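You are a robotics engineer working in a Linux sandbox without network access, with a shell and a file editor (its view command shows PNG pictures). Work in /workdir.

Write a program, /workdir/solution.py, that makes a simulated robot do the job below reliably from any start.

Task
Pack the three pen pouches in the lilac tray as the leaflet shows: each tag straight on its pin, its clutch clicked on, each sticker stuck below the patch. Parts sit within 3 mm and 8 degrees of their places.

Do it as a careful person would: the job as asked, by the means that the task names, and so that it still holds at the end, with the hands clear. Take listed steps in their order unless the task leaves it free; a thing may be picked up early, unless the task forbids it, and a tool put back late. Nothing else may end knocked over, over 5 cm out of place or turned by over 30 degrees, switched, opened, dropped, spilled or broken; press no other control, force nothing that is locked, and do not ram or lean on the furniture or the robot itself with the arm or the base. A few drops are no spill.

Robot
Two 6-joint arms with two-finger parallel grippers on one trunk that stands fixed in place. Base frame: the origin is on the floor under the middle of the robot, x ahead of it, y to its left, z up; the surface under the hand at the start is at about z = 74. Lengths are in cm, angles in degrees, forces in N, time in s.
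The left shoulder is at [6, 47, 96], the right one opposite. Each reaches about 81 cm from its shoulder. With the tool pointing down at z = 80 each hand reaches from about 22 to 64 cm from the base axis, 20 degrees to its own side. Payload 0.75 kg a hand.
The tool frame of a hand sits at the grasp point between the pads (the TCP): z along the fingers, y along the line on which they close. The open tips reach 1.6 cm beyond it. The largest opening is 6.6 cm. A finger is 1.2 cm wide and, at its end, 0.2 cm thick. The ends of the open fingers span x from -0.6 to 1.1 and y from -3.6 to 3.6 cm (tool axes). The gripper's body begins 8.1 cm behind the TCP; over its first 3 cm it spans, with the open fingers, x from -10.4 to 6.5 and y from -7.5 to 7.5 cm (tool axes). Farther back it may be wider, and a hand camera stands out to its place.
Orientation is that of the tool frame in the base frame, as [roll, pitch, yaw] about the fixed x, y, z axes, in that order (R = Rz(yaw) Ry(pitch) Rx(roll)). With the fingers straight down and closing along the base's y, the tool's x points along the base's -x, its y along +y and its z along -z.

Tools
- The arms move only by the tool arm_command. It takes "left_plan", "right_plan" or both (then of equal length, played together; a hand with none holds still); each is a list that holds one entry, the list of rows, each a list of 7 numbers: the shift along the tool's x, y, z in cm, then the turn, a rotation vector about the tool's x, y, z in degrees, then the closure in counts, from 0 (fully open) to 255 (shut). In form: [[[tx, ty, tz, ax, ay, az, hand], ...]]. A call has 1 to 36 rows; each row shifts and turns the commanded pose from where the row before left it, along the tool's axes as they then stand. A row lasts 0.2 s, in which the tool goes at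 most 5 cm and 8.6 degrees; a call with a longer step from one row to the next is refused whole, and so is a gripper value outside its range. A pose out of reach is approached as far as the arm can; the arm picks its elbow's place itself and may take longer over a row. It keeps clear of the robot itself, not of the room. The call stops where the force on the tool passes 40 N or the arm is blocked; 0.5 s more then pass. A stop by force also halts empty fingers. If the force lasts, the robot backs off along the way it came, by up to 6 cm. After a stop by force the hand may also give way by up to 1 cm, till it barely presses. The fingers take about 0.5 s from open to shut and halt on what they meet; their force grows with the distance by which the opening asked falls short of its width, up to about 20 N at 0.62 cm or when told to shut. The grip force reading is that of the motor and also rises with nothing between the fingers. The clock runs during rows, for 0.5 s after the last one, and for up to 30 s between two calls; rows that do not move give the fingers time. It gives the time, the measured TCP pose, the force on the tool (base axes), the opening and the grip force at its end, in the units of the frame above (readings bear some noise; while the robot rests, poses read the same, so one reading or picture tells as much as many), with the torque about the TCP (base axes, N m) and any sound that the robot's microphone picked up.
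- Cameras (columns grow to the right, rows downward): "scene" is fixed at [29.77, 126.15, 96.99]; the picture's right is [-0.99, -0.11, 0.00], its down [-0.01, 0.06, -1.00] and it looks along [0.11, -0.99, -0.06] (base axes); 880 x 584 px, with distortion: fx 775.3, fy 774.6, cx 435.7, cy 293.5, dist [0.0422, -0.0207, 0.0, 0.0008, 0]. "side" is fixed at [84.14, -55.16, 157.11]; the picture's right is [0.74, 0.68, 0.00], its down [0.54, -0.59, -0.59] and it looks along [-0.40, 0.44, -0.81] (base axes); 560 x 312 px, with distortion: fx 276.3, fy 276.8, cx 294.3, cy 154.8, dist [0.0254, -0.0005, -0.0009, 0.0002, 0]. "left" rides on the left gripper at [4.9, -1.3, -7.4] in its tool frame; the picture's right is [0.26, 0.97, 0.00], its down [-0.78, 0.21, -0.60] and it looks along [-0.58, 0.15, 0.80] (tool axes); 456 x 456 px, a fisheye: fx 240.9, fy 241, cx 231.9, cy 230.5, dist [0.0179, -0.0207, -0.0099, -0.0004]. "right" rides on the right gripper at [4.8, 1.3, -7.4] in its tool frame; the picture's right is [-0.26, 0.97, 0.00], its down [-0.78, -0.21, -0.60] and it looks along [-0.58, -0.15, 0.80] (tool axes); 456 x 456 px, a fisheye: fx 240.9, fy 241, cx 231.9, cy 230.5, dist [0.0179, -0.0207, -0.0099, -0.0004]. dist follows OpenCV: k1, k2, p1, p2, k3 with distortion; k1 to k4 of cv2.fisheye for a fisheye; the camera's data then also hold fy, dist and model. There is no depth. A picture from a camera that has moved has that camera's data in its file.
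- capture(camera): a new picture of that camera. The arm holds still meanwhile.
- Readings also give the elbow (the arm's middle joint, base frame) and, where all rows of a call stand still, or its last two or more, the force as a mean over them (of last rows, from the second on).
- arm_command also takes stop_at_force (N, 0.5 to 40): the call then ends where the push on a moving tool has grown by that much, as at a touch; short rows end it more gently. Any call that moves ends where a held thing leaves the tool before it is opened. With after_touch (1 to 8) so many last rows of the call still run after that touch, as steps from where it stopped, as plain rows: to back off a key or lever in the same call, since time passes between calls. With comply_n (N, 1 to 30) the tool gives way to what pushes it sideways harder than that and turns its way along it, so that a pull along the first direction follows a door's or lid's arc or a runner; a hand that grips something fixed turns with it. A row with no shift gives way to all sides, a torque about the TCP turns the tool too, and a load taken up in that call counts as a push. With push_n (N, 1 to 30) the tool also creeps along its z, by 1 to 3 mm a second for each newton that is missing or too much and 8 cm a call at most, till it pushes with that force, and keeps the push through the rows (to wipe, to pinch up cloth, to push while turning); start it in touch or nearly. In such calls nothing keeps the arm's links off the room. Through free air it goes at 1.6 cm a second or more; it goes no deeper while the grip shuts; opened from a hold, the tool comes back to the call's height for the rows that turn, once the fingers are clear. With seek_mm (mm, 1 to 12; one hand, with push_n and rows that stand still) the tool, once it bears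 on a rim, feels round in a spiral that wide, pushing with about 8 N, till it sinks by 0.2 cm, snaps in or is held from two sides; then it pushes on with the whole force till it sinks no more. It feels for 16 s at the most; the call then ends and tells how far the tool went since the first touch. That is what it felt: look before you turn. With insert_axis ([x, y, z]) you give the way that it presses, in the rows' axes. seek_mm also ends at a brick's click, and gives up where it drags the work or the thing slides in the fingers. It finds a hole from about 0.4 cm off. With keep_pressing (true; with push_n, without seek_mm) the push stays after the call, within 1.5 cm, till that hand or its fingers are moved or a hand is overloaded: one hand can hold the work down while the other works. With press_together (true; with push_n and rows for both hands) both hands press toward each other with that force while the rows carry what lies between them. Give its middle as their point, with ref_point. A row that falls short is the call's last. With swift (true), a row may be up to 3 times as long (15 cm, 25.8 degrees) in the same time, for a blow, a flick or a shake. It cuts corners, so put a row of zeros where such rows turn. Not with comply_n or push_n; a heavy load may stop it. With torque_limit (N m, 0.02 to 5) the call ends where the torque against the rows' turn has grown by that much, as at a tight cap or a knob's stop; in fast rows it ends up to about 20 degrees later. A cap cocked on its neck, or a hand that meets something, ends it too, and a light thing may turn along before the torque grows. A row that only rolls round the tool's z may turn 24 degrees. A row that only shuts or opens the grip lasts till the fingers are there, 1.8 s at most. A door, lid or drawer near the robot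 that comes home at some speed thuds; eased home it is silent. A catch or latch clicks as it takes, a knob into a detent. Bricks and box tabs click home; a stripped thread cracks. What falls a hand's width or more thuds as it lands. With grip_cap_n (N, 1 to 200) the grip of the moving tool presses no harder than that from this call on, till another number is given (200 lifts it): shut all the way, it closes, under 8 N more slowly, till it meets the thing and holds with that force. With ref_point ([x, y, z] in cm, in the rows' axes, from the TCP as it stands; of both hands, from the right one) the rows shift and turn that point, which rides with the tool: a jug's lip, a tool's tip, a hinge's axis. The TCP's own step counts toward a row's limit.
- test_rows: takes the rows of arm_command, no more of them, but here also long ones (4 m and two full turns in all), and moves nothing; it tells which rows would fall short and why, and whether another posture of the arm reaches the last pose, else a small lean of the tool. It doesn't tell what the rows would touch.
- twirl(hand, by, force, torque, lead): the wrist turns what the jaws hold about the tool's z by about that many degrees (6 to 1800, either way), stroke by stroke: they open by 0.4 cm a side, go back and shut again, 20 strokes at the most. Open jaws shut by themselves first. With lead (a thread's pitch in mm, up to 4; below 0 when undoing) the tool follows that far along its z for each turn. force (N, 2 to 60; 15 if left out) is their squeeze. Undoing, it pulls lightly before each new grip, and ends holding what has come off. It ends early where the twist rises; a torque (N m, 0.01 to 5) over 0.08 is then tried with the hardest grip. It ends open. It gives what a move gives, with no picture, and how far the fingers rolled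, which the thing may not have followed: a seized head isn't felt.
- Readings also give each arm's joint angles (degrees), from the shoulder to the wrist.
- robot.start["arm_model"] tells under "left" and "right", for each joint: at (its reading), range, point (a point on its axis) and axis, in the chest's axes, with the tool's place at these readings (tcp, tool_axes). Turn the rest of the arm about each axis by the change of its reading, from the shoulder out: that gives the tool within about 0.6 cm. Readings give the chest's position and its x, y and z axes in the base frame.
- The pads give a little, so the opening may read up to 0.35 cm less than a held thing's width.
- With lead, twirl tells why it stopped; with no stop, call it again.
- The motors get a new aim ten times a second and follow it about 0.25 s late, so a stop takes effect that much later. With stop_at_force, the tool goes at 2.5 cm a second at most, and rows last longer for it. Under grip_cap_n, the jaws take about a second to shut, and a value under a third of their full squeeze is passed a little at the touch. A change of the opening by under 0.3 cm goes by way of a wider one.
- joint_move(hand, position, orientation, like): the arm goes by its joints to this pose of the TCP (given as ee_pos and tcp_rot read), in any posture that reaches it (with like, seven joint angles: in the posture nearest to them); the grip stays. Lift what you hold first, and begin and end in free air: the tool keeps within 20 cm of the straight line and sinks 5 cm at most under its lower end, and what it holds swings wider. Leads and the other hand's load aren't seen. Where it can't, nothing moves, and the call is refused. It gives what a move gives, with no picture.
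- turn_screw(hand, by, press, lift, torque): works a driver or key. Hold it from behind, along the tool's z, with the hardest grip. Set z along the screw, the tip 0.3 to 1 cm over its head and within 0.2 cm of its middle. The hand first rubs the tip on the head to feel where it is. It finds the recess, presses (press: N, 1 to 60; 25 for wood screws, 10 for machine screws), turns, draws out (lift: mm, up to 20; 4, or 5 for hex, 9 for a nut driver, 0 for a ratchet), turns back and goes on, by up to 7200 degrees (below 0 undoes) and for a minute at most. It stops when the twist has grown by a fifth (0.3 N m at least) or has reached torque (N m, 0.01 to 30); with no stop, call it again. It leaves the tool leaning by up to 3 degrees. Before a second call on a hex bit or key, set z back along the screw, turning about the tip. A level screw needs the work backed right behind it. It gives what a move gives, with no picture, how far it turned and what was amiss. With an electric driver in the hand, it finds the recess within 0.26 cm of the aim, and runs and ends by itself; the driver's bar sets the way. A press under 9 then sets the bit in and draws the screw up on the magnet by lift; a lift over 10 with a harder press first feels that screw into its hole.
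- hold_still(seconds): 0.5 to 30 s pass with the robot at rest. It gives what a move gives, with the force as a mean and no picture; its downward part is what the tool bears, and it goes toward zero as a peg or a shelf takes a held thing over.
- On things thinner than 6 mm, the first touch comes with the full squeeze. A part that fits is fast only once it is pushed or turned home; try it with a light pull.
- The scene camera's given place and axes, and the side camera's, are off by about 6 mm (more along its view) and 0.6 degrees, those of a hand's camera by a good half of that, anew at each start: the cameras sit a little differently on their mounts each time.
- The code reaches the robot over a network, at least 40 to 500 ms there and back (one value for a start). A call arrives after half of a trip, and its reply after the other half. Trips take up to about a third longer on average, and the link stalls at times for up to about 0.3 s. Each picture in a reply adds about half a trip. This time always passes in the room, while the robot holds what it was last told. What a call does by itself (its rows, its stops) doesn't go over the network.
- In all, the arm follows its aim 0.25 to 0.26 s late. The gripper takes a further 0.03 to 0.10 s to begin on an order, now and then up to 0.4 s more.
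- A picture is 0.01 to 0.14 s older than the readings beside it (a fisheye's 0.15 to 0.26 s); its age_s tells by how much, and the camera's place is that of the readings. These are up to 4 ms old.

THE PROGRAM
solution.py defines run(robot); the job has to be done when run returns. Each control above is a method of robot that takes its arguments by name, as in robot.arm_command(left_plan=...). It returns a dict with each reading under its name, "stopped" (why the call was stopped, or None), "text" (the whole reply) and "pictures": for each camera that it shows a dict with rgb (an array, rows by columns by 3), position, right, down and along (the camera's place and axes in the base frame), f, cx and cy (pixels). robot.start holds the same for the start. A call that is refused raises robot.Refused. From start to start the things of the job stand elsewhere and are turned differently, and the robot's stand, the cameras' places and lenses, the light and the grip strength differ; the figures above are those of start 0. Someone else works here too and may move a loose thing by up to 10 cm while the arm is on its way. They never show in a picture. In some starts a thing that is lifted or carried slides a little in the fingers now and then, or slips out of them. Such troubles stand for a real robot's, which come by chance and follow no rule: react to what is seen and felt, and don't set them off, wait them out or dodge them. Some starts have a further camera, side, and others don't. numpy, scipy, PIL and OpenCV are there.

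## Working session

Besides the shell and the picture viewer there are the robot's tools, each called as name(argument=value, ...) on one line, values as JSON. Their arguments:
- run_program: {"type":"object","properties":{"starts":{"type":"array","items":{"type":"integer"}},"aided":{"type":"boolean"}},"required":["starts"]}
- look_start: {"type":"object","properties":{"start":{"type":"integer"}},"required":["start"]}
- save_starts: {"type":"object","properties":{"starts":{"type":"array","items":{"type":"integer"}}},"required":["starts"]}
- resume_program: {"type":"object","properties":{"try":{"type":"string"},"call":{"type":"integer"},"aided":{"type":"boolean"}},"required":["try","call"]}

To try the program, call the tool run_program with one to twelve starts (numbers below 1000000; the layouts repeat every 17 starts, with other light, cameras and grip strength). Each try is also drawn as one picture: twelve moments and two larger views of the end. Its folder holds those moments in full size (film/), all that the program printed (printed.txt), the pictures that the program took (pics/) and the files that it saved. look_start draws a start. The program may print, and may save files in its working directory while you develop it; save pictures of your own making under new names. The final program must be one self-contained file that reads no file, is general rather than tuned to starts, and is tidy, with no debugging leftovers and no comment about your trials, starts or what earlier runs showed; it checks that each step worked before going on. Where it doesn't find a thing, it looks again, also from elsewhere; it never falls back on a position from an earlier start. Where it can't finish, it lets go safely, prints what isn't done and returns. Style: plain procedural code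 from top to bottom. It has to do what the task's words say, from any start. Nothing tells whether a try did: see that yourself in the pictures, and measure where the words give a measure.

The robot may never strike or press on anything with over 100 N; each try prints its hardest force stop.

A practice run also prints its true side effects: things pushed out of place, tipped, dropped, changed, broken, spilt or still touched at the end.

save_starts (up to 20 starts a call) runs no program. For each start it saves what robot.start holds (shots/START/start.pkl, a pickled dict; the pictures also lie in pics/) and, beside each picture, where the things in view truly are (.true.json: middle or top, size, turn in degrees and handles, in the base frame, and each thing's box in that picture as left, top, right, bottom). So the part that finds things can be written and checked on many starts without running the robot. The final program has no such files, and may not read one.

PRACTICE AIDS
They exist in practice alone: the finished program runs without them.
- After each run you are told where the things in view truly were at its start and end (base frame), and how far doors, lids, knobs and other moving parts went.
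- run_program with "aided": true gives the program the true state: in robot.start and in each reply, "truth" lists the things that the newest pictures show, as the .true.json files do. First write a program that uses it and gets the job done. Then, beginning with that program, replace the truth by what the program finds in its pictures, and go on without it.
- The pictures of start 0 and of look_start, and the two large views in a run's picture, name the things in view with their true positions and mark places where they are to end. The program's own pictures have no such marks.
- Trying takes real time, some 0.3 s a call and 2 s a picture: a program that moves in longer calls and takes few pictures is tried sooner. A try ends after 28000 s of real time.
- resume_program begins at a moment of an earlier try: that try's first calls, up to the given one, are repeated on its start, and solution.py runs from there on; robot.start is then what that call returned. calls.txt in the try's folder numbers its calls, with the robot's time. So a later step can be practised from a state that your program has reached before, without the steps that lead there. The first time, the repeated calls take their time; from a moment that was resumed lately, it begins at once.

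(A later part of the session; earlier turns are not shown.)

```bash
cd /workdir; cat src/80_plan.py; cat tools/devsol.py; cat tools/build.sh; cat tools/ed.py
```

```text
# ---------------------------------------------------------------- planning

HAND_OVER = 4.0                       # the cost of putting a thing down on its way, to take it anew


def variants(kind, poses):
    """The poses in which a thing would look the same."""
    return poses[..., None, :, :] @ np.array([level(ORIGIN, turn * DEG) for turn in kind.turns])


def holding_costs(job, kind, poses):
    """What it costs to hold a thing in each of these poses, with each grip and each arm."""
    up = np.einsum("...k,gkj->...gj", poses[..., 2, :3], kind.grips[:, :3, :3])
    pitch = np.arctan2(-up[..., 0], -up[..., 2]) / DEG
    usable = np.nonzero((-39 < pitch) & (pitch < 47) & (np.abs(up[..., 1]) < kind.roll))
    tips = poses[usable[:-1]] @ kind.grips[usable[-1]]
    costs = np.full((*pitch.shape, len(job.arms)), np.inf)
    leaning = ((pitch[usable] - 8) / 40) ** 2 + (up[..., 1][usable] / 0.2) ** 2
    costs[usable] = np.transpose([strain(arm, tips) + leaning for arm in job.arms.values()])
    return costs + kind.grip_costs[:, None] / 2


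def crowding(job, thing, pose, grip, putting):
    """A cost for holding a thing in this pose among the others; endless where the hand doesn't fit."""
    points = apply(pose @ grip, np.vstack([finger_points(gap) for gap in (thing.kind.opening, thing.kind.gap)]))
    above, fingers = (clearance(blocks_of(job, others(job, thing)), points + (0, 0, lift)) for lift in (0.55, 0))
    body = body_clearance(job, blocks_of(job, others(job, thing) + [altered(thing, pose=pose)]), pose @ grip)
    squeeze = max(0, -above, 0 if putting else -0.15 - fingers)
    if squeeze > 0.35 or body < -0.3:
        return np.inf
    return 2 * max(0, 0.7 - above) + 100 * squeeze + max(0, 2.5 - body) / 2 + 40 * max(0, 0.6 - body)


def misgivings(job, tip):
    """For each arm, a cost for a pose like those in which it has failed before."""
    return np.array([sum(3.0 for failed, pose in job.mishaps
                         if failed is arm and apart(pose, tip) < 3 and np.linalg.norm(turn_between(pose, tip)) < 14 * DEG)
                     for arm in job.arms.values()])


def cheapest_way(taking, putting, tolls):
    """The cheapest chain from site 0 of taking to site 0 of putting: its cost, and each leg's sites, grip and arm."""
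    to_go = np.r_[0, np.full(len(tolls), np.inf)]
    for _ in range(4):
        onward = putting + to_go[:, None, None]
        totals = taking + onward.min(axis=0)
        to_go[1:] = totals[1:].min(axis=(1, 2)) + tolls
    legs, site = [], 0
    while np.isfinite(totals[0].min()) and (site or not legs):
        grip, arm = np.unravel_index(np.argmin(totals[site]), totals.shape[1:])
        legs.append((site, np.argmin(onward[:, grip, arm]), grip, arm))
        site = legs[-1][1]
    return totals[0].min(), legs


def plan(job, thing, goal, stages=()):
    """The first move of the cheapest way to take a thing to a goal.

    Each stage is a pose in which the thing may be let go on the way and the pose in which it then lies.
    Only the holds of the best way so far are checked for room, till that way stays the best.
    """
    kind = thing.kind
    sites = np.array([[thing.pose] + [rest for _, rest in stages], [goal] + [end for end, _ in stages]])
    poses = variants(kind, sites)
    costs = holding_costs(job, kind, poses)
    best, checked = costs.min(axis=2), set()
    tolls = np.array([HAND_OVER + (apart(thing.pose, end) + apart(end, goal)) / 50 for end, _ in stages])
    for _ in range(500):
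        cost, legs = cheapest_way(*best, tolls)
        if not legs:
            break
        holds = [(putting, site, np.argmin(costs[putting, site, :, grip, arm]), grip)
                 for *ends, grip, arm in legs for putting, site in enumerate(ends)]
        if checked.issuperset(holds):
            _, site, grip, arm = legs[0]
            return SimpleNamespace(thing=thing, arm=job.arms[HANDS[arm]], grip=kind.grips[grip], cost=cost, direct=site == 0,
                                   start=poses[holds[0][:3]], end=poses[holds[1][:3]],
                                   rest=sites[0, site] if site else poses[holds[1][:3]])
        for hold in set(holds) - checked:
            pose, grip = poses[hold[:3]], kind.grips[hold[3]]
            costs[hold] += crowding(job, thing, pose, grip, hold[0]) + misgivings(job, pose @ grip)
            best[hold[:2]] = costs[hold[:2]].min(axis=0)
            checked.add(hold)
    return None


def free_spots(job, thing, half, yaws, spacing=2.5):
    """Level poses on the bare table or board with room for a rectangle."""
    blocks, spots = blocks_of(job, others(job, thing)), []
    places = lattice(15, 45, spacing).reshape(-1, 3) - (0.7, 0, 0)
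    for yaw in yaws:
        points = places[:, None] + lattice(*half, 0.7).reshape(-1, 3) @ about_z(yaw * DEG).T
        ground = heights(blocks, points)
        free = ((np.ptp(ground, axis=1) < 0.05) & (ground[:, 0] < BOARD + 0.05)
                & (points[..., 0].min(axis=1) > WORK_AREA[0, 0]) & (points[..., 0].max(axis=1) < LEAFLET_FOOT - 2))
        spots += [level((x, y, z), yaw * DEG) for (x, y, _), z in zip(places[free], ground[free, 0])]
    return spots


def is_vacant(job, thing, pose, half, floor):
    return heights(blocks_of(job, others(job, thing)), apply(pose, lattice(*half, 0.7))).max() < floor + 0.3


def pouch_stages(job, pouch):
    """A pouch can wait in a free pocket, either way round, or on a bare spot.  One that has fallen over is let go there half righted."""
    bare = [raised(spot, POUCH_HEIGHT) for spot in free_spots(job, pouch, (9.1, 3.5), range(0, 360, 30))]
    if is_fallen(pouch.pose):
        return [(rest @ frame((0, -side * 1.2, -2.3), about_x(side * 45 * DEG)) @ frame((0, side * 1.9, 2.5)), rest)
                for rest, side in product(bare, (1, -1))]
    pockets = [goal_of(job, POUCH, colour) @ level(ORIGIN, yaw) for colour in POCKETS for yaw in (0, np.pi)]
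    return [(pose, pose) for pose in [pocket for pocket in pockets if is_vacant(job, pouch, pocket, (7.7, 2.1), POCKET_FLOOR)] + bare]


def tag_stages(job, tag):
    """A tag can wait on a free rail, on a bare spot, or on a packed pouch with two leaves' tips reaching over its sides.

    One that has been found leaning may be let go leaning over a bare spot, and falls flat.
    """
    spots = [inverse(rail.into) @ level(ORIGIN, yaw) for rail in job.rails for yaw in (0, np.pi)]
    spots += [pouch.pose @ level((STICKER_AT, 0, 0), (diagonal + turn) * DEG) for pouch in things_of(job, POUCH) if pouch.home
              for diagonal, turn in product(TAG_DIAGONALS, (-12, 0, 12))]
    spots = [spot for spot in spots if is_vacant(job, tag, spot, (2.8, 2.8), spot[2, 3])]
    bare = free_spots(job, tag, (4.2, 4.2), range(0, 360, 45), 5)
    stages = [(raised(spot, TAG_THICKNESS),) * 2 for spot in spots + bare]
    if tilt_of(tag.pose) > 15 * DEG:
        stages += [(spot @ frame((0, 0, 1.4), about_x(roll * DEG)), raised(spot, TAG_THICKNESS)) for spot in bare for roll in (30, -30)]
    return stages


def clutch_stages(job, clutch):
    """A clutch can wait on a bare spot.  Let go 20 degrees short of lying or of standing, it falls the rest of the way."""
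    stages = [(raised(spot, -FOOT[2]),) * 2 for spot in free_spots(job, clutch, (2.1, 2.1), [0])]
    if tilt_of(clutch.pose) > 45 * DEG:
        lifts = {tilt: -apply(clutch_pose(ORIGIN, tilt * DEG), CLUTCH_HULL)[:, 2].min() for tilt in (0, 20, 90, 110, 180)}
        ways = [((180, 180), 0)] + list(product(((110, 90), (90, 90), (20, 0)), range(0, 360, 45)))
        for spot, (tilts, yaw) in product(free_spots(job, clutch, (2.8, 2.8), [0], 5), ways):
            stages.append([clutch_pose(raised(spot, lifts[tilt])[:3, 3], tilt * DEG, yaw * DEG) for tilt in tilts])
    return stages


def plan_for(job, thing, colour):
    goal = goal_of(job, thing.kind, colour)
    if thing.kind is POUCH and (thing.colour not in (colour, None) or not is_vacant(job, thing, goal, (7.7, 2.1), POCKET_FLOOR)):
        return None
    move = plan(job, thing, goal)
    stages = {"pouch": pouch_stages, "tag": tag_stages, "clutch": clutch_stages}.get(thing.kind.name)
    if stages and (move is None or move.cost > HAND_OVER + 2):
        move = plan(job, thing, goal, stages(job, thing))
    return move and altered(move, colour=colour if move.direct else None)


def open_places(job, kind):
    """The colours that are ready for a thing of this kind, those farthest from where such things lie first."""
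    needs = {"pouch": [], "tag": [POUCH], "clutch": [POUCH, TAG], "sticker": [POUCH]}[kind.name]
    colours = [colour for colour in POCKETS if not placed(job, kind, colour) and all(placed(job, need, colour) for need in needs)]
    loose = [thing.pose for thing in things_of(job, kind) if not thing.home]
    return sorted(colours, key=lambda colour: -sum(apart(pose, goal_of(job, kind, colour)) for pose in loose))


def next_move(job, kind):
    """The best move for a kind of thing; what lies on the tray or has to be reached across it goes first."""
    loose = [thing for thing in things_of(job, kind) if not thing.home and thing.failures < 5]
    awkward = [thing for thing in loose if thing.pose[0, 3] > -TRAY_HALF[0] and abs(thing.pose[1, 3]) < TRAY_HALF[1] + 3]
    for things, colour in product((awkward, loose), open_places(job, kind)):
        moves = [move for move in (plan_for(job, thing, colour) for thing in things) if move]
        if moves:
            return min(moves, key=lambda move: move.cost + 2 * move.thing.failures)
    return None


import sys; sys.path.insert(0,'/workdir/tools')
import wrap
def run(robot): wrap.main(robot,limit=1100)
#!/bin/sh
cd /workdir; cat src/[0-9]*.py > tools/core.py
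import glob
def rep(a,b,n=1):
    hits=[f for f in glob.glob('/workdir/src/*.py') if a in open(f).read()]
    assert len(hits)==1,(len(hits),a[:70])
    s=open(hits[0]).read();assert s.count(a)==n,(s.count(a),a[:70]);open(hits[0],'w').write(s.replace(a,b))
def func(name,new):
    import re
    for f in glob.glob('/workdir/src/*.py'):
        s=open(f).read();m=re.search(r'^def '+name+r'\(.*?(?=^\S|\Z)',s,re.S|re.M)
        if m:
            old=m.group(0);tail=old[len(old.rstrip('\n')):]
            open(f,'w').write(s[:m.start()]+(new.strip('\n')+tail if new.strip() else '')+s[m.end():]);return
    raise KeyError(name)
```

```bash
cd /workdir; cat src/85_handle.py
```

```text
# ---------------------------------------------------------------- picking and placing

PATCH_MARKS = oblong(PATCH_AT, 0, 0, 2.1, 2.1, 0.1)[::6]
# Where the clutch is aimed, try after try, from where the pin seems to be: along and across the camera's view.
PIN_SEARCH = 0.09 * np.array([(0, 0, 0), (-1, 0, 0), (1, 0, 0), (-2, 0, 0), (2, 0, 0), (0, 1, 0), (0, -1, 0),
                              (-1, 1, 0), (1, -1, 0), (-1, -1, 0), (1, 1, 0), (0, 0, 0)])


def holds(arm, kind):
    return kind.width[0] < arm.opening < kind.width[1]


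def finger_room(job, thing, tip):
    """How far fingers that hold a thing at this pose stay from all else; below nought they would touch first."""
    return clearance(blocks_of(job, others(job, thing)), apply(tip, finger_points(thing.kind.gap + 0.1)))


def find_again(job, move):
    """Look at a thing from close above its grip; True if it lies as planned."""
    arm, thing, kind = move.arm, move.thing, move.thing.kind
    for lift in (3, 6.5):
        travel(job, arm, viewpoint(job, arm, move.start @ move.grip, apply(thing.pose, kind.hull), lift))
        view = look(arm)
        pose = kind.see(job, view, thing.pose)
        if pose is not None:
            break
    else:
        job.mishaps.append((arm, move.start @ move.grip))
        forget(job, thing, thing.pose[:3, 3])
        note_things(job, view)
        return False
    planned, colour = move.start, thing.colour
    thing.pose, thing.distance = settled(pose), 0
    thing.colour = colour_of(view, pose) if kind is POUCH else None
    note_rail(job, thing)
    move.start = min(variants(kind, thing.pose), key=lambda each: np.linalg.norm(turn_between(planned, each)))
    return (thing.colour == colour and apart(move.start, planned) < 1.5 and abs(move.start - planned)[2, 3] < 0.8
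            and np.linalg.norm(turn_between(planned, move.start)) < 14 * DEG)


def reach_down(job, move, tip):
    """Lower the open fingers round a thing; True if they stand at the depth of its grip.

    A thin thing that lies flat is taken with the fingertips resting on the ground beside it.
    """
    arm, kind, depth = move.arm, move.thing.kind, tip[2, 3]
    if not (travel(job, arm, raised(tip, 2.6)) and home_in(arm, tip[:3, 3] + (0, 0, 1.0), tolerance=0.2 if kind is POUCH else 0.12)):
        return False
    if kind in DISCS and finger_room(altered(job, rails=[]), move.thing, raised(tip, -0.3)) < 0:
        sink_to(arm, depth - 0.4, push=1.5, step=0.22)
    elif kind is STICKER:
        sink_to(arm, depth, step=0.3, within=0.1, still=6)
    else:
        sink_to(arm, depth + 0.05, step=0.5)
    return place_of(arm)[2] < depth + 0.3


def clear_of_rail(tag, tip):
    """A grip on a tag, turned a little where the fingers' corners would pinch the rail under it as well."""
    slant = wrapped(2 * np.arctan2(-tip[0, 1], tip[1, 1])) / 2
    excess = np.clip(slant - np.clip(slant, -48.5 * DEG, 48.5 * DEG), -7 * DEG, 7 * DEG)
    return level(tag.pose[:3, 3], -excess) @ frame(-tag.pose[:3, 3]) @ tip


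def pick(job, move):
    """Take a thing up; the answer is its pose in the fingertips' frame, or None.  What feels heavy is set down again."""
    arm, thing, kind = move.arm, move.thing, move.thing.kind
    if arm.closure != closure_for(kind.opening):
        set_fingers(arm, kind.opening)
    if not find_again(job, move):
        return None
    tip = move.start @ move.grip
    if kind is TAG and is_on_rail(job, thing):
        tip = clear_of_rail(thing, tip)
    if reach_down(job, move, tip):
        for squeeze in (7, 20) if kind is TAG else (20,):
            set_fingers(arm, 0, squeeze)
    held = frame(apply(inverse(tip_pose(arm)), tip[:3, 3]) * (1, 0, 1)) @ inverse(move.grip)
    if arm.closure == 255 and holds(arm, kind):
        if rise(arm, 2.5) and holds(arm, kind) and arm.force[2] > -12:
            job.things = others(job, thing)
            return held
        sink_to(arm, tip[2, 3] + 0.3, push=3)
    thing.failures += 1
    job.mishaps.append((arm, tip))
    let_go(arm, kind.opening)
    return None


def let_go(arm, opening):
    arm.load = []
    set_fingers(arm, opening)
    rise(arm, 2.5)


def see_held(job, view, kind, held):
    """A held thing's pose in the fingertips' frame, as the picture shows it; a small tilt is taken for noise."""
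    tip = view.pose @ view.tips
    if kind is CLUTCH:
        fit = fit_clutch(view, tip @ held, [0.3, 0.3, 0.08, 0.02, 0.02, 0])
        pose = fit.pose if fit.share > 0.5 else None
    else:
        pose = see_pouch(job, view, tip @ held, [0]) if kind is POUCH else kind.see(job, view, tip @ held)
    if pose is None:
        return held
    seen = inverse(tip) @ pose
    change = inverse(held) @ seen
    if tilt_of(change) > (6 if kind is POUCH else 4) * DEG:
        return seen
    if kind is not POUCH or abs(yaw_of(change)) > 3 * DEG:
        held = held @ level(ORIGIN, yaw_of(change))
    return shifted(held, apply(seen, kind.lead) - apply(held, kind.lead))


def lies_true(job, move, held, goal):
    """Whether a new picture shows the held thing level and right over its goal."""
    kind, view = move.thing.kind, look(move.arm)
    pose = inverse(goal) @ view.pose @ view.tips @ see_held(job, view, kind, held)
    return np.hypot(*(apply(pose, kind.lead) - kind.lead)[:2]) < 0.2 and tilt_of(pose) < 12 * DEG and abs(yaw_of(pose)) < 6 * DEG


def click_on(arm, foot, seat):
    """Feel a clutch onto the pin's tip and push it home; True once it has clicked."""
    arm.heard = ""
    sink_to(arm, seat[2] + 1.0, foot, push=2.5, step=0.3)
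    sink_to(arm, seat[2] + 0.35, foot, push=2.5, step=0.2)
    for _ in range(10 if place_of(arm, foot)[2] < seat[2] + 0.55 else 0):
        if "snap" in arm.heard or arm.force[2] > arm.drag + 9:
            break
        slide(arm, (0, 0, -0.25))
    return "snap" in arm.heard


def lower(job, move, held, goal, attempt):
    """Bring a held thing down onto its goal; True once it is there."""
    arm, thing, kind = move.arm, move.thing, move.thing.kind
    lead, target = apply(held, kind.lead), apply(goal, kind.lead)
    if kind is CLUTCH and move.colour:
        target += about_z(yaw_of(camera_pose(arm)[:, [2]])) @ PIN_SEARCH[attempt]
    if not home_in(arm, target + (0, 0, kind.hover), lead, kind.tolerance if move.colour else 0.12):
        return False
    if kind is CLUTCH and move.colour:
        return click_on(arm, lead, target)
    rest = target[2] + max(0, -finger_room(job, thing, goal @ inverse(held)))
    sink_to(arm, rest + (0.3 if kind is STICKER else 0), lead, push=3, step=0.4)
    if move.colour and kind is not POUCH and not lies_true(job, move, held, goal):
        return False
    if kind is STICKER:
        sink_to(arm, rest - 0.3, lead, push=4, step=0.2)
    return place_of(arm, lead)[2] < rest + 0.4


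def deliver(job, move, held):
    """Carry a held thing to the move's end and set it down; True if it got there.

    An end in the tray is aimed at only once the tray or the pouch has been seen from near by.
    """
    arm, thing, kind, goal = move.arm, move.thing, move.thing.kind, move.end
    pouch = placed(job, POUCH, move.colour) if move.colour and kind is not POUCH else None
    in_tray = bool(pouch) or kind is POUCH and is_over_tray(job, goal)
    tip = goal @ move.grip
    for attempt in range(len(PIN_SEARCH) if pouch and kind is CLUTCH else 4):
        for extra in (0, 2, 6, 12, 1, 4):
            marks = apply(pouch.pose, PATCH_MARKS) if pouch else apply(goal, lattice(3, 3, 3)).reshape(-1, 3)
            arm.load = [apply(held, kind.hull)]
            travel(job, arm, viewpoint(job, arm, tip, marks, kind.hover + 1.2 + extra))
            if not holds(arm, kind):
                return False
            view, before = look(arm), pouch.pose if pouch else job.tray
            held = see_held(job, view, kind, held)
            mask_out(view, apply(view.pose @ view.tips @ held, kind.hull))
            seen = not in_tray or (sight_pouch(job, view, pouch) if pouch else sight_tray(job, view))
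            moved = (pouch.pose if pouch else job.tray) @ inverse(before)
            goal, tip = moved @ goal, moved @ tip
            if seen and extra < 10:
                break
        else:
            return False
        turned = goal @ inverse(held)
        tip = turned if np.isfinite(strain(arm, turned)) and body_clearance(job, blocks_of(job, job.things), turned) > 0.3 else goal @ move.grip
        thing.pose = goal
        if travel(job, arm, raised(tip, kind.hover + 1.7)) and holds(arm, kind) and lower(job, move, held, goal, attempt):
            return True
        if not holds(arm, kind):
            return False
        rise(arm, 2)
    return False


def press_down(job, arm, sticker):
    """Press a sticker's middle with the shut fingertips."""
    set_fingers(arm, 0)
    corner = finger_corners(0)[0, 0] * (1, 0, 1)
    corner = corner[np.argmin((corner @ arm.meant.T)[:, 2])] * (abs(arm.meant[2, 0]) > 0.05)
    if home_in(arm, sticker.pose[:3, 3] + (0, 0, 0.8), corner, 0.35):
        sink_to(arm, sticker.pose[2, 3] - 0.8, corner, push=5, step=0.35)
    rise(arm, 2.5)
    set_fingers(arm, STICKER.opening)


def carry_out(job, move):
    """Pick a thing up and put it where the move ends, or else back where it lay."""
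    arm, thing, kind = move.arm, move.thing, move.thing.kind
    held = pick(job, move)
    if held is None:
        return
    done = deliver(job, move, held)
    if not done and holds(arm, kind):
        thing.failures += 1
        job.mishaps.append((arm, move.end @ move.grip))
        move = altered(move, end=move.start, rest=move.start, colour=None)
        done = deliver(job, move, held)
    if not done and holds(arm, kind):
        sink_to(arm, TABLE, push=3)
    lost_at, arm.heard = place_of(arm), ""
    let_go(arm, kind.release)
    if not done:
        return forget(job, thing, lost_at)
    thing.pose = thing.pose @ inverse(move.end) @ move.rest
    job.things.append(thing)
    if move.colour and kind is CLUTCH:
        thing.home = None if "pop" in arm.heard else move.colour
    elif move.colour:
        if kind is STICKER:
            press_down(job, arm, thing)
        check(job, thing, move.colour, arm)
    thing.failures += bool(move.colour and not thing.home)


# ---------------------------------------------------------------- checking

def is_in_place(thing, miss):
    """Whether a thing that lies like this from its goal may stay; a tag on its pin can be turned straight later."""
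    kind = thing.kind
    shift = apply(miss, kind.lead) - kind.lead
    reach = 0.29 if kind is POUCH or thing.failures > 1 else 0.245
    return (tilt_of(miss) < 8 * DEG and abs(yaw_of(miss)) < (16 if kind is TAG else 6.5) * DEG
            and np.hypot(*shift[:2]) < reach and abs(shift[2]) < 0.4)


def check(job, thing, colour, arm=None):
    """Look whether a thing is in its place, from near where an arm stands and then from elsewhere."""
    kind, pouch = thing.kind, placed(job, POUCH, colour)
    clutch = placed(job, CLUTCH, colour) if kind is TAG else None
    marks = np.vstack([apply(thing.pose, kind.hull), apply((pouch or thing).pose, PATCH_MARKS)])
    for swing in (None, 0, 30, -30)[arm is None:]:
        if swing is None:
            travel(job, arm, viewpoint(job, arm, frame(place_of(arm), arm.meant), marks, 0.5))
        view = look(arm) if swing is None else look_at(job, marks.mean(axis=0), 5, swing)
        seen = sight_tray(job, view) if kind is POUCH else sight_pouch(job, view, pouch)
        if clutch:
            mask_out(view, apply(clutch.pose, CLUTCH_HULL))
        pose = kind.see(job, view, thing.pose)
        if pose is not None and seen:
            break
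    if pose is not None:
        thing.pose = settled(pose)
        thing.home = colour if clutch or seen and is_in_place(thing, inverse(goal_of(job, kind, colour)) @ pose) else None
    elif not clutch:
        forget(job, thing, thing.pose[:3, 3])


def is_askew(job, tag):
    return bool(tag.home) and abs(yaw_of(inverse(goal_of(job, TAG, tag.home)) @ tag.pose)) > 5.5 * DEG


def straighten(job, tag):
    """Pinch a pouch at its tag's rear leaves: the tag is barely narrower than the pouch, so this turns it straight."""
    pouch = placed(job, POUCH, tag.home)
    costs = holding_costs(job, PINCH, pouch.pose[None])[0]
    grip, hand = np.unravel_index(np.argmin(costs), costs.shape)
    arm, grip = job.arms[HANDS[hand]], PINCH.grips[grip]
    set_fingers(arm, FULL_OPENING)
    travel(job, arm, viewpoint(job, arm, pouch.pose @ grip, apply(pouch.pose, PATCH_MARKS), 3))
    if sight_pouch(job, look(arm), pouch):
        tip = pouch.pose @ grip
        if (travel(job, arm, raised(tip, 2.8)) and home_in(arm, tip[:3, 3] + (0, 0, 1.2), tolerance=0.1)
                and sink_to(arm, tip[2, 3], push=3, step=0.4)):
            set_fingers(arm, 0, 7)
        let_go(arm, FULL_OPENING)
    check(job, tag, tag.home, arm)


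def review(job, kinds):
    """Look once more at the placed things of these kinds, and turn tags straight that have swivelled."""
    for kind, colour in product(kinds, POCKETS):
        if placed(job, kind, colour):
            check(job, placed(job, kind, colour), colour)
    for tag in things_of(job, TAG) * 3:
        if is_askew(job, tag):
            straighten(job, tag)


def do_step(job, kind):
    """Put all things of one kind in their places; where no move is found, look more closely, then at everything afresh."""
    stuck = 0
    for _ in range(40):
        if not open_places(job, kind) or stuck > 4:
            break
        if not all_known(job, kind):
            search(job, [kind])
        elif stuck > 1:
            job.things = [thing for thing in job.things if thing.home]
            search(job, KINDS)
        if stuck:
            look_closely(job, kind)
        for pouch in things_of(job, POUCH):
            if kind is POUCH and is_fallen(pouch.pose):
                look_at_side(job, pouch)
        move = next_move(job, kind)
        stuck = 0 if move else stuck + 1
        if move:
            carry_out(job, move)


def pack(job):
    """Follow the leaflet: pouches, tags, clutches, stickers."""
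    if not (find_tray(job) and all(calibrate(job, arm) for arm in job.arms.values())):
        return print("The tray wasn't made out.")
    job.hint = np.array([0, 25, 0])
    search(job, KINDS)
    for kind, reviewed in ((POUCH, []), (TAG, []), (CLUTCH, [TAG]), (STICKER, [TAG, STICKER])):
        do_step(job, kind)
        review(job, reviewed)
    if open_places(job, STICKER):
        do_step(job, STICKER)


def withdraw(job):
    """Set down what is still held, and take the hand well clear."""
    arm = job.working
    if arm and arm.load:
        sink_to(arm, TABLE, push=3)
        let_go(arm, FULL_OPENING)
    if arm:
        park(job, arm)


def run(robot):
    job = new_job(robot)
    try:
        pack(job)
    except (robot.Refused, RuntimeError) as trouble:
        print("The work had to stop:", trouble)
    with suppress(robot.Refused, RuntimeError):
        withdraw(job)
    for kind, colour in product(KINDS, POCKETS):
        if not placed(job, kind, colour):
            print(f"Not done: the {colour} pouch" + ("" if kind is POUCH else f"'s {kind.name}") + " isn't in its place.")
    for tag in things_of(job, TAG):
        if is_askew(job, tag):
            print(f"Not done: the {tag.home} pouch's tag isn't quite straight.")
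```

```bash
cd /workdir; cat solution.py; cat tools/wrap.py; cat src/70_kinds.py; cat src/49_room.py
```

```text
import sys; sys.path.insert(0,'/workdir/tools')
import wrap
from wrap import *
import re
CALL=int([l.split()[0] for l in open('/workdir/runs/056_start215/trace.txt') if ' MOVE ' in l and int(l.split()[0])>468][0])
def test(job):
    p=placed(job,POUCH,'black');arm=job.arms['left'];grip=pointing((0,0,-1.4),0,-10*DEG)
    things=[t for t in job.things if t.home=='black' and t is not p];job.things=[t for t in job.things if not any(t is e for e in things)]
    m=SimpleNamespace(thing=p,arm=arm,grip=grip,start=p.pose)
    core.set_fingers(arm,6.6);print(core.reach_down(job,m,p.pose@grip));core.set_fingers(arm,0);print(arm.opening);core.rise(arm,2.5)
    core.rise(arm,6);base=np.array([-6,18,16.])
    for pitch in (-10,30,75,88):
        core.go(arm,pointing(base,-10*DEG,pitch*DEG));v=core.look(arm)
        print(pitch,[(t['name'][:9],np.round(t['centre'],1).tolist(),t['tilt']) for t in W.truth if t['centre'][2]>82 and 'leaf' not in t['name']])
def run(robot): wrap.main(robot,resume=('056_start215',CALL),then=test,limit=900)
"""Development wrapper: logs what core does, and saves the job so that a try can be resumed."""
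from dev import *
import io,time,traceback,os
class Abort(Exception): pass
class W: limit=900;forgets=8;robot=None;log=[];states={};replies={};job=None;lines=[];C=None;truth=None
class Robot:
    def __init__(s,r,n): s.r=r;s.n=n;s.start=r.start;s.Refused=r.Refused
    def __getattr__(s,name):
        f=getattr(s.r,name)
        def g(**k):
            if s.n>=W.limit or W.forgets<=0: raise Abort
            s.n+=1;r=f(**k)
            if name=='capture': W.truth=truth(r) if 'truth' in r else None
            else:
                W.replies[s.n]={k:v for k,v in r.items() if k not in('pictures','truth','text')};W.replies[s.n]['who']=[f.name for f in traceback.extract_stack()[-7:-2]]
                h='left' if 'left_plan' in k else 'right';W.replies[s.n]['hand']=h
                if W.job:
                    a=copy.copy(W.job.arms[h]);take_readings(a,r);W.replies[s.n]['tip']=np.round(place_of(a),2)
                if r['stopped'] or r.get('heard'): say('  !!',(r['stopped'] or '')[:75],r.get('heard'),W.replies[s.n]['who'][-3:])
            return r
        return g
def say(*a):
    W.lines.append(f'{W.robot.n} '+' '.join(str(x) for x in a))
class P(pickle.Pickler):
    def persistent_id(s,o):
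        if o is W.robot: return 'robot'
        for k in KINDS:
            if o is k: return k.name
        if isinstance(o,SimpleNamespace) and hasattr(o,'grey'): return ('view',{k:v for k,v in vars(o).items() if k in('focal','centre','dist')})
class U(pickle.Unpickler):
    def persistent_load(s,p):
        if p=='robot': return W.robot
        if p[0]=='view':
            v=SimpleNamespace(**p[1]);v.rgb=np.zeros((456,456,3));v.clear=np.zeros((456,456));return unstrip(v)
        return {k.name:k for k in KINDS}[p]
def dumps(o): b=io.BytesIO();P(b).dump(o);return b.getvalue()
def loads(b): return U(io.BytesIO(b)).load()
def hand(T): return f"y{np.arctan2(-T[0,1],T[1,1])/DEG:.0f}p{np.arctan2(-T[2,0],-T[2,2])/DEG:.0f}"
def pose(T): return None if T is None else f"({T[0,3]:.2f},{T[1,3]:.2f},{T[2,3]:.2f} y{yaw_of(T)/DEG:.0f} t{tilt_of(T)/DEG:.0f})"
def true_of(kind,T):
    if not W.truth or T is None or W.C is None: return ''
    c=[t for t in W.truth if kind.name in t['name'] and 'leaflet' not in t['name']]
    if not c: return ''
    t=min(c,key=lambda t:np.linalg.norm(t['centre']-W.C-T[:3,3]));x=t['centre']-W.C
    return f"T({x[0]:.1f},{x[1]:.1f},{x[2]:.1f} y{wrapped((t['yaw']+90)*DEG)/DEG:.0f} t{t['tilt']})"
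def hook(name,after=None,before=None):
    f=getattr(core,name,None)
    if f is None: return
    def g(*a,**k):
        x=before(*a,**k) if before else None
        r=f(*a,**k)
        if after: after(r,x,*a,**k)
        return r
    setattr(core,name,g)
def on_look(v,x,arm):
    names=[f.name for f in traceback.extract_stack()[:-2] if f.name not in('g','look_at')]
    if W.C is None and W.truth:
        t=[t for t in W.truth if 'tray' in t['name']]
        if t: W.C=np.array([*t[0]['centre'][:2],76.5])
    W.log.append((names[-1],strip(v),dict(call=W.robot.n,truth=W.truth,C=W.C,job=dumps(SimpleNamespace(tray=W.job.tray,rails=W.job.rails,things=W.job.things,arms=None)))))
def keep(job,kind): W.states[W.robot.n]=dumps((job,kind,W.C))
def install():
    hook('new_job',lambda r,x,robot:setattr(W,'job',r))
    hook('look',on_look)
    hook('calibrate',lambda r,x,job,arm:say('cal',arm.hand,len(arm.sightings),np.round(arm.errors[:9]/DEG,1),arm.fingers_seen))
    hook('search',lambda r,x,job,kinds:say('search',' '.join(f"{t.colour or t.kind.name[0]}({t.pose[0,3]:.0f},{t.pose[1,3]:.0f})" for t in job.things if t.kind in kinds)))
    hook('next_move',lambda m,x,job,kind:say('MOVE',kind.name,*((m.arm.hand,f'{m.cost:.0f}',pose(m.start),hand(m.start@m.grip),'>',m.colour or pose(m.end),hand(m.end@m.grip)) if m else ('none',))),keep)
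    hook('find_again',lambda r,x,job,m:say(' seen',f'v{len(W.log)-1}',r,pose(m.thing.pose),true_of(m.thing.kind,m.thing.pose)))
    hook('pick',lambda r,x,job,m:say(' picked',pose(None if r is None else m.grip@r),m.arm.opening))
    hook('see_held',lambda r,x,job,v,kind,held,*a,**k:say(' held',f'v{len(W.log)-1}','UNSEEN' if r is held else pose(inverse(held)@r),pose(v.pose@v.tips@r),true_of(kind,v.pose@v.tips@r)))
    hook('sight_pouch',lambda r,x,job,v,p:say(' patch',r and pose(p.pose)))
    hook('sight_tray',lambda r,x,job,v:say(' tray',r and pose(job.tray)))
    hook('home_in',lambda r,x,arm,goal,point=ORIGIN,*a,**k:say(' home',r,np.round(place_of(arm,point)-goal,2),f'{W.robot.n-x}c drag {arm.drag:.1f}'),lambda *a,**k:W.robot.n)
    hook('lower',lambda r,x,job,m,held,goal,*a:say(' lowered',r,np.round(place_of(m.arm,apply(held,m.thing.kind.lead))-apply(goal,m.thing.kind.lead),2),m.arm.force))
    hook('check',lambda r,x,job,t,c,*a:say(' CHECK',f'v{len(W.log)-1}',t.kind.name,c,t.home==c,pose(inverse(goal_of(job,t.kind,c))@t.pose),true_of(t.kind,t.pose)))
    hook('look_at_side',lambda r,x,job,t:say(' side',f'v{len(W.log)-1}',pose(t.pose),np.round(t.pose[:3,2],2),any(t is e for e in job.things)))
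    hook('straighten',None,lambda job,t:say('MOVE straighten none',t.home))
    hook('review',None,lambda job,k:(keep(job,STICKER),say('MOVE review none')))
    hook('reach_down',lambda r,x,job,m,tip:say(' reached',r,np.round(place_of(m.arm)-tip[:3,3],2),f'F {m.arm.force[2]-m.arm.drag:.1f}'))
    hook('forget',lambda r,x,job,t,p:(say(' FORGET',t.kind.name),setattr(W,'forgets',W.forgets-1)))
def main(robot,resume=None,kinds=None,then=None,limit=900):
    """resume: {start's chest/arm signature is not needed}: (run, call)"""
    W.limit=limit;t0=time.time();W.robot=Robot(robot,resume[1] if resume else 0);install()
    try:
        if resume:
            job,kind,W.C=loads(pickle.load(open(f'/workdir/runs/{resume[0]}/states.pkl','rb'))[resume[1]]);W.job=job
            for a in job.arms.values(): a.heard=""
            if not hasattr(job,"before_leaflet"): job.before_leaflet=[t.pose[:2,3] for t in job.things]
            if then: then(job)
            else:
                for k in kinds or KINDS[KINDS.index(kind):]: core.do_step(job,k)
        else: core.run(W.robot)
    except Abort: say('ABORT');print('aborted')
    except BaseException: say(traceback.format_exc());print(traceback.format_exc()[-900:])
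    finally:
        pickle.dump(W.log,open('log.pkl','wb'));pickle.dump(W.states,open('states.pkl','wb'));pickle.dump(W.replies,open('replies.pkl','wb'))
        open('trace.txt','w').write('\n'.join(W.lines)+'\n')
        print('calls',W.robot.n,'views',len(W.log),'real',round(time.time()-t0),'cpu',round(time.process_time()),'home',sum(1 for t in W.job.things if t.home))
# ---------------------------------------------------------------- how each kind of thing is handled

def edge_grip(depth, yaw, pitch):
    """Fingertips that reach depth below the middle of a thin thing and meet its edge squarely."""
    lean = abs(pitch)
    behind, ahead = np.array((11, 20) if pitch >= 0 else (20, 11)) * DEG
    first = -depth * np.tan(lean + behind)
    last = min(depth / np.tan(lean + 1e-3), 0.98 / np.cos(lean) - depth * np.tan(lean - ahead))
    along = np.sign(pitch) * (0.49 * np.cos(lean) - (first + last) / 2)
    return level(ORIGIN, yaw) @ pointing((along, 0, 0.49 * np.sin(lean) - depth), 0, pitch)


def new_kind(name, grips, **facts):
    """hull, parts: its shape; grips: cost and fingertip pose in its frame; opening, gap, release: how far apart the fingers
    are before, in and after the grip; width: the readings that count as a hold; lead: the point that is aimed; hover: the height for aiming; tolerance: how well it is aimed."""
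    return SimpleNamespace(name=name, grip_costs=np.array([cost for cost, _ in grips]),
                           grips=np.array([grip for _, grip in grips]), **facts)


TAG_DIAGONALS = (51.3, -51.3, 128.7, -128.7)              # the headings at which the pads meet two leaves' tips squarely
POUCH = new_kind(
    "pouch", [((x / 4) ** 4 + abs(x) / 8, pointing((x, 0, -1.4), yaw * DEG, pitch * DEG))
              for x, yaw, pitch in product((0, -2, 2, -4, 4, -6.2, 6.2), (0, 180), range(-30, 41, 10))]
    + [(abs(x) / 4, frame((0, side, -POUCH_HEIGHT / 2), about_x(-side * 90 * DEG)) @ pointing((x, 0, 0), yaw * DEG, pitch * DEG))
       for side, x, yaw, pitch in product((1, -1), (0, -3, 3), (0, 180), range(-30, 41, 10))],       # for one that lies on its side
    hull=POUCH_HULL, parts=[(ORIGIN, POUCH_HALF), ((PIN_AT, 0, PIN_HEIGHT), (0.2, 0.2))], see=see_pouch,
    opening=FULL_OPENING, gap=5.1, width=(2.8, 5.5), release=FULL_OPENING, lead=ORIGIN, hover=1.8, tolerance=0.11, turns=[0], roll=0.72)
TAG = new_kind(
    "tag", [(cost, raised(edge_grip(depth, yaw * DEG, pitch * DEG), -TAG_THICKNESS / 2))
            for (cost, depth), yaw, pitch in product(((0, 0.45), (4, 0.05)), TAG_DIAGONALS, range(-20, 46, 5))]
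    + [(8, backed(pointing((0, y, 0), yaw * DEG, pitch * DEG), -0.4))        # end to end, for a tag between two pouches
       for y, yaw, pitch in product((1.1, -1.1), (90, -90), range(-30, 71, 10))],
    hull=TAG_HULL, parts=[(ORIGIN, (2.7, 2.4))], see=see_tag,
    opening=FULL_OPENING, gap=5.8, width=(5.15, 6.15), release=FULL_OPENING, lead=np.array([HOLE_AT, 0, 0]), hover=1.5, tolerance=0.06, turns=[0], roll=0.45)
CLUTCH = new_kind(
    "clutch", [(0, backed(pointing(ORIGIN, 0, pitch * DEG), -0.12)) for pitch in (*range(-180, 180, 10), 35, 45)]
    + [(3, frame(rotation=about_x(roll * DEG)) @ backed(pointing(ORIGIN), -0.12)) for roll in (90, -90)],
    hull=CLUTCH_HULL, parts=[((0, 0, 0.7), (0.8, 0.8))], see=see_clutch,
    opening=2.7, gap=1.4, width=(1.1, 1.65), release=2.7, lead=FOOT, hover=1.4, tolerance=0.045, turns=range(0, 360, 15), roll=0.22)
STICKER = new_kind(
    "sticker", [((np.sin(yaw * DEG) / 0.6) ** 2, raised(edge_grip(0.13, yaw * DEG, pitch * DEG), -STICKER_THICKNESS / 2))
                for yaw, pitch in product(range(-180, 180, 10), range(-20, 46, 5))],
    hull=STICKER_HULL, parts=[(ORIGIN, (1.7, 1.7))], see=see_sticker,
    opening=4.2, gap=3.25, width=(2.95, 3.5), release=3.75, lead=ORIGIN, hover=0.9, tolerance=0.07, turns=[0], roll=0.45)
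PINCH = new_kind("pinch", [(0, shifted(edge_grip(0.5, 0, pitch * DEG), (3.4, 0, 0.05))) for pitch in range(0, 46, 5)], roll=0.45)
KINDS, DISCS = (POUCH, TAG, CLUTCH, STICKER), (TAG, STICKER)
MOUNTS = {"tag": level((PIN_AT - HOLE_AT, 0, TAG_THICKNESS)), "clutch": level((PIN_AT, 0, TAG_THICKNESS - FOOT[2])),
          "sticker": level((STICKER_AT, 0, STICKER_THICKNESS))}


# ---------------------------------------------------------------- keeping clear

TABLE, BOARD, RAIL, POCKET_FLOOR = -2.5, -1.6, -0.4, -1.2      # heights over the tray's top
WORK_AREA = np.array([(-19, -53), (27, 58)])                   # the part of the table on which things may lie
LEAFLET_FOOT, LEAFLET_LEAN, SIDE_WALL = 17.0, 30 * DEG, -53.0
SAFE_HEIGHT = 6.5                                              # nothing on the table reaches up to here
RECOIL = np.array([0, -9, 6, 0, 0, 0]) * DEG
TRAY_HALF = (9.8, 12.3)
# The tray's pocket floors, ribs, sides and ends: middle of the top and half sizes.
TRAY_PARTS = ([((0, 0, POCKET_FLOOR), TRAY_HALF)] + [((0, y, 0), (9.8, 1.25)) for y in (4, -4)]
              + [((0, y, 0), (9.8, 0.8)) for y in (11.5, -11.5)] + [((x, 0, 0), (0.7, 12.3)) for x in (9.1, -9.1)])
# Points on the gripper's body, its motor, its camera and the wrist, in the fingertips' frame.
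BODY_POINTS = np.vstack([[(x, y, z) for x in np.linspace(-10.75, 6.15, 9) for y in np.linspace(-7.5, 7.5, 8) for z in (-9.7, -12.7)],
                         [(x, y, z) for x, z in ((-12.5, -13.5), (6.2, -8.2), (3, -7.5), (5, -22), (-5, -22))
                          for y in (-3.2, -1.6, 0, 1.6, 3.2)]])


# The front and the top of the robot's own plate from a shoulder, and balls (middle and radius) that must stay off it.
PLATE = np.array([12.0, -12.5])
HAND_BALLS = np.array([(x, side * y, z, radius) for side in (1, -1) for x, y, z, radius in
                       ((0, 3, -3.5, 1), (0, 3, -6.5, 3.8), (0, 3, -12, 5.2), (1, 6, -8, 1), (6, 0, -9, 1.5))])


def block(pose, half):
    """An obstacle: all that lies under a rectangle in the x-y plane of a pose."""
    return SimpleNamespace(top=pose[2, 3], half=np.array([*half, 0]), into=inverse(pose))


def block_round(thing):
    upright = level(ORIGIN, yaw_of(thing.pose))
    points = apply(inverse(upright) @ thing.pose, thing.kind.hull)
    half, high = np.ptp(points, axis=0)[:2] / 2, points.max(axis=0)
    return block(upright @ frame(high - (*half, 0)), half)


def blocks_of(job, things):
    """The table, the board, the tray, the rails and these things as obstacles."""
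    blocks = [block(level((0, 0, TABLE)), (999, 999)), block(level((-0.8, 0, BOARD)), (12, 39))] + job.rails
    blocks += [block(job.tray @ frame(place), half) for place, half in TRAY_PARTS]
    for thing in things:
        pose = level(thing.pose[:3, 3]) if thing.kind is CLUTCH else thing.pose
        blocks += [block_round(thing)] if tilt_of(pose) > 44 * DEG else [block(pose @ frame(place), half) for place, half in thing.kind.parts]
    return blocks


def heights(blocks, points):
    """The height of the topmost obstacle at each point."""
    return np.max([np.where((np.abs(apply(each.into, points)) < each.half)[..., :2].all(axis=-1), each.top, TABLE)
                   for each in blocks], axis=0)


def clearance(blocks, points):
    """How far points stay from some obstacles."""
    least = 99
    for each in blocks:
        local = apply(each.into, points)
        local[:, :2] = np.abs(local[:, :2])
        least = min(least, (local - each.half).max(axis=1).min())
    return least


def finger_points(opening):
    corners = finger_corners(opening)
    return np.vstack([np.linspace(corners[:, k], corners[:, k + 1], count).reshape(-1, 3) for k, count in enumerate((9, 3, 3))])


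def from_plate(job, points):
    """How far points lie before and above the front edge of the robot's plate."""
    arm = job.arms["right"]
    return (points - apply(arm.base, arm.shoulder))[..., [0, 2]] - PLATE


def is_behind_plate(job, eyes, place):
    """Whether the robot's plate hides a place from cameras."""
    (back, up), (ahead, down) = from_plate(job, eyes).T, from_plate(job, place)
    return (back < 0.5) & (up * ahead - down * back < 1.5 * (ahead - back))


def leaflet_foot(job, y):
    """How near the leaflet's foot may come: it stands about square to the tray, beyond all that has been seen on the table."""
    seen_x, seen_y = np.transpose(job.before_leaflet)
    return np.maximum(LEAFLET_FOOT, (seen_x + 1.5 - 0.27 * np.abs(y[:, None] - seen_y)).max(axis=1))


def body_clearance(job, blocks, tip):
    """How far the gripper's body stays from obstacles, the leaning leaflet, the wall at the table's end and the robot's plate."""
    points = apply(tip, BODY_POINTS)
    x, y, z = points.T
    wall = min(SIDE_WALL, apply(job.arms["right"].base, job.arms["right"].shoulder)[1] - 15)
    plate = np.linalg.norm(np.maximum(from_plate(job, apply(tip, HAND_BALLS[:, :3])), 0), axis=1) - HAND_BALLS[:, 3] - 0.5
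    return min(clearance(blocks, points), (leaflet_foot(job, y) + (z - TABLE) * np.tan(LEAFLET_LEAN) - x).min() + 1,
               (y - wall).min(), plate.min())


def is_clear(job, arm, tip, margin):
    """Whether the hand, with what it carries, keeps a margin all round at this pose."""
    blocks = blocks_of(job, job.things)
    return (clearance(blocks, apply(tip, np.vstack([finger_points(arm.opening), *arm.load]))) > margin
            and body_clearance(job, blocks, tip) > margin)


def travel(job, arm, tip):
    """Go up, across and down to a pose in free air, with the other arm out of the way; a stopped arm draws up and back."""
    if job.working not in (arm, None):
        park(job, job.working)
    job.working, here = arm, frame(place_of(arm), arm.meant)
    if apart(here, tip) < 9 and np.linalg.norm(turn_between(here, tip)) < 20 * DEG:
        corners = [raised(pose, max(here[2, 3], tip[2, 3] + 0.5) - pose[2, 3]) for pose in (here, tip)]
        if all(is_clear(job, arm, frame(place, arm.meant), 0.8) for place in np.linspace(*np.array(corners)[:, :3, 3], 5)):
            return go(arm, *corners, tip, step=2)
    points = np.vstack([BODY_POINTS, finger_points(arm.opening), *arm.load])
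    lifts = [max(0, SAFE_HEIGHT + 0.5 - apply(pose, points)[:, 2].min()) for pose in (here, tip)]
    ways = []
    for more, draw in ((0, 0), (2, 0), (5, 0), (10, 0), (6, 7), (14, 14)):
        corners = [shifted(pose, about_z(heading(arm, pose[:3, 3])) @ (-draw, 0, lift + more)) for pose, lift in zip((here, tip), lifts)]
        across = [tip_pose(arm, q) for q in np.linspace(*joints_for(arm, np.array(corners)), 14)[1:-1]]
        room = min(min(apply(pose, points)[:, 2].min() - SAFE_HEIGHT, body_clearance(job, [], pose)) for pose in across)
        ways.append((room, [raised(here, lifts[0]), *corners, raised(tip, lifts[1]), tip]))
        if room > 0:
            break
    arrived = go(arm, *max(ways, key=lambda way: way[0])[1])
    if not arrived:
        follow(arm, [arm.q + RECOIL], 1.5)
    return arrived


def park(job, arm):
    for _ in range(4):
        job.working = arm
        if travel(job, arm, pointing(apply(arm.base, arm.shoulder + (22, 0, 2)))):
            job.working = None
            return
    raise RuntimeError(f"the {arm.hand} arm can't get clear")


def look_at(job, place, distance, swing=0, face=None):
    """A picture of a place, from open fingertips that point at it from about that far away, and if given from before an upright face."""
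    options = []
    for arm, turn, pitch, more in product(job.arms.values(), (0, -30, 30), range(0, 56, 11), (0, 4, 8, 14, 22)):
        tip = backed(pointing(place, heading(arm, place) + (turn + swing) * DEG, pitch * DEG), distance + more)
        eye = (tip @ inverse(arm.tips))[:3, 3]
        hidden = is_behind_plate(job, eye, place) + (0 if face is None else max(0, 0.75 - abs(facing(face, eye))))
        options.append((strain(arm, tip) + (pitch / 25) ** 2 + abs(turn) / 40 + more / 3 + (arm is not job.working) + 20 * hidden, arm, tip))
    options.sort(key=lambda option: option[0])
    _, arm, tip = next((option for option in options if is_clear(job, *option[1:], 3)), options[0])
    travel(job, arm, tip)
    if arm.closure:
        set_fingers(arm, FULL_OPENING)
    return look(arm)


def viewpoint(job, arm, tip, marks, lift):
    """A pose near tip, turned like it and higher by lift or more, from which the hand's camera sees the marks."""
    view = altered(arm.view, pose=inverse(arm.tips), tips=arm.tips, opening=arm.opening, clear=arm.view.lens.copy())
    mask_fingers(view)
    for points in arm.load:
        mask_out(view, points)
    shifts = np.array(list(product((0, -2, 2, -4, 4, -6), (0, -2, 2, -4, 4), (0, 1.5, 3, 5, 8))))
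    poses = np.array([shifted(tip, shift + (0, 0, lift)) for shift in shifts])
    hidden = np.array([np.mean(sample(view.clear, project(view, apply(inverse(pose), marks))) < 0.9) for pose in poses])
    hidden += 1.0 * is_behind_plate(job, (poses @ inverse(arm.tips))[:, :3, 3], marks.mean(axis=0))
    costs = np.linalg.norm(shifts, axis=1) / 4 + 15 * hidden + strain(arm, poses) / 2
    return next((pose for pose in poses[np.argsort(costs)] if is_clear(job, arm, pose, 1.2)), raised(tip, lift + 5))
```

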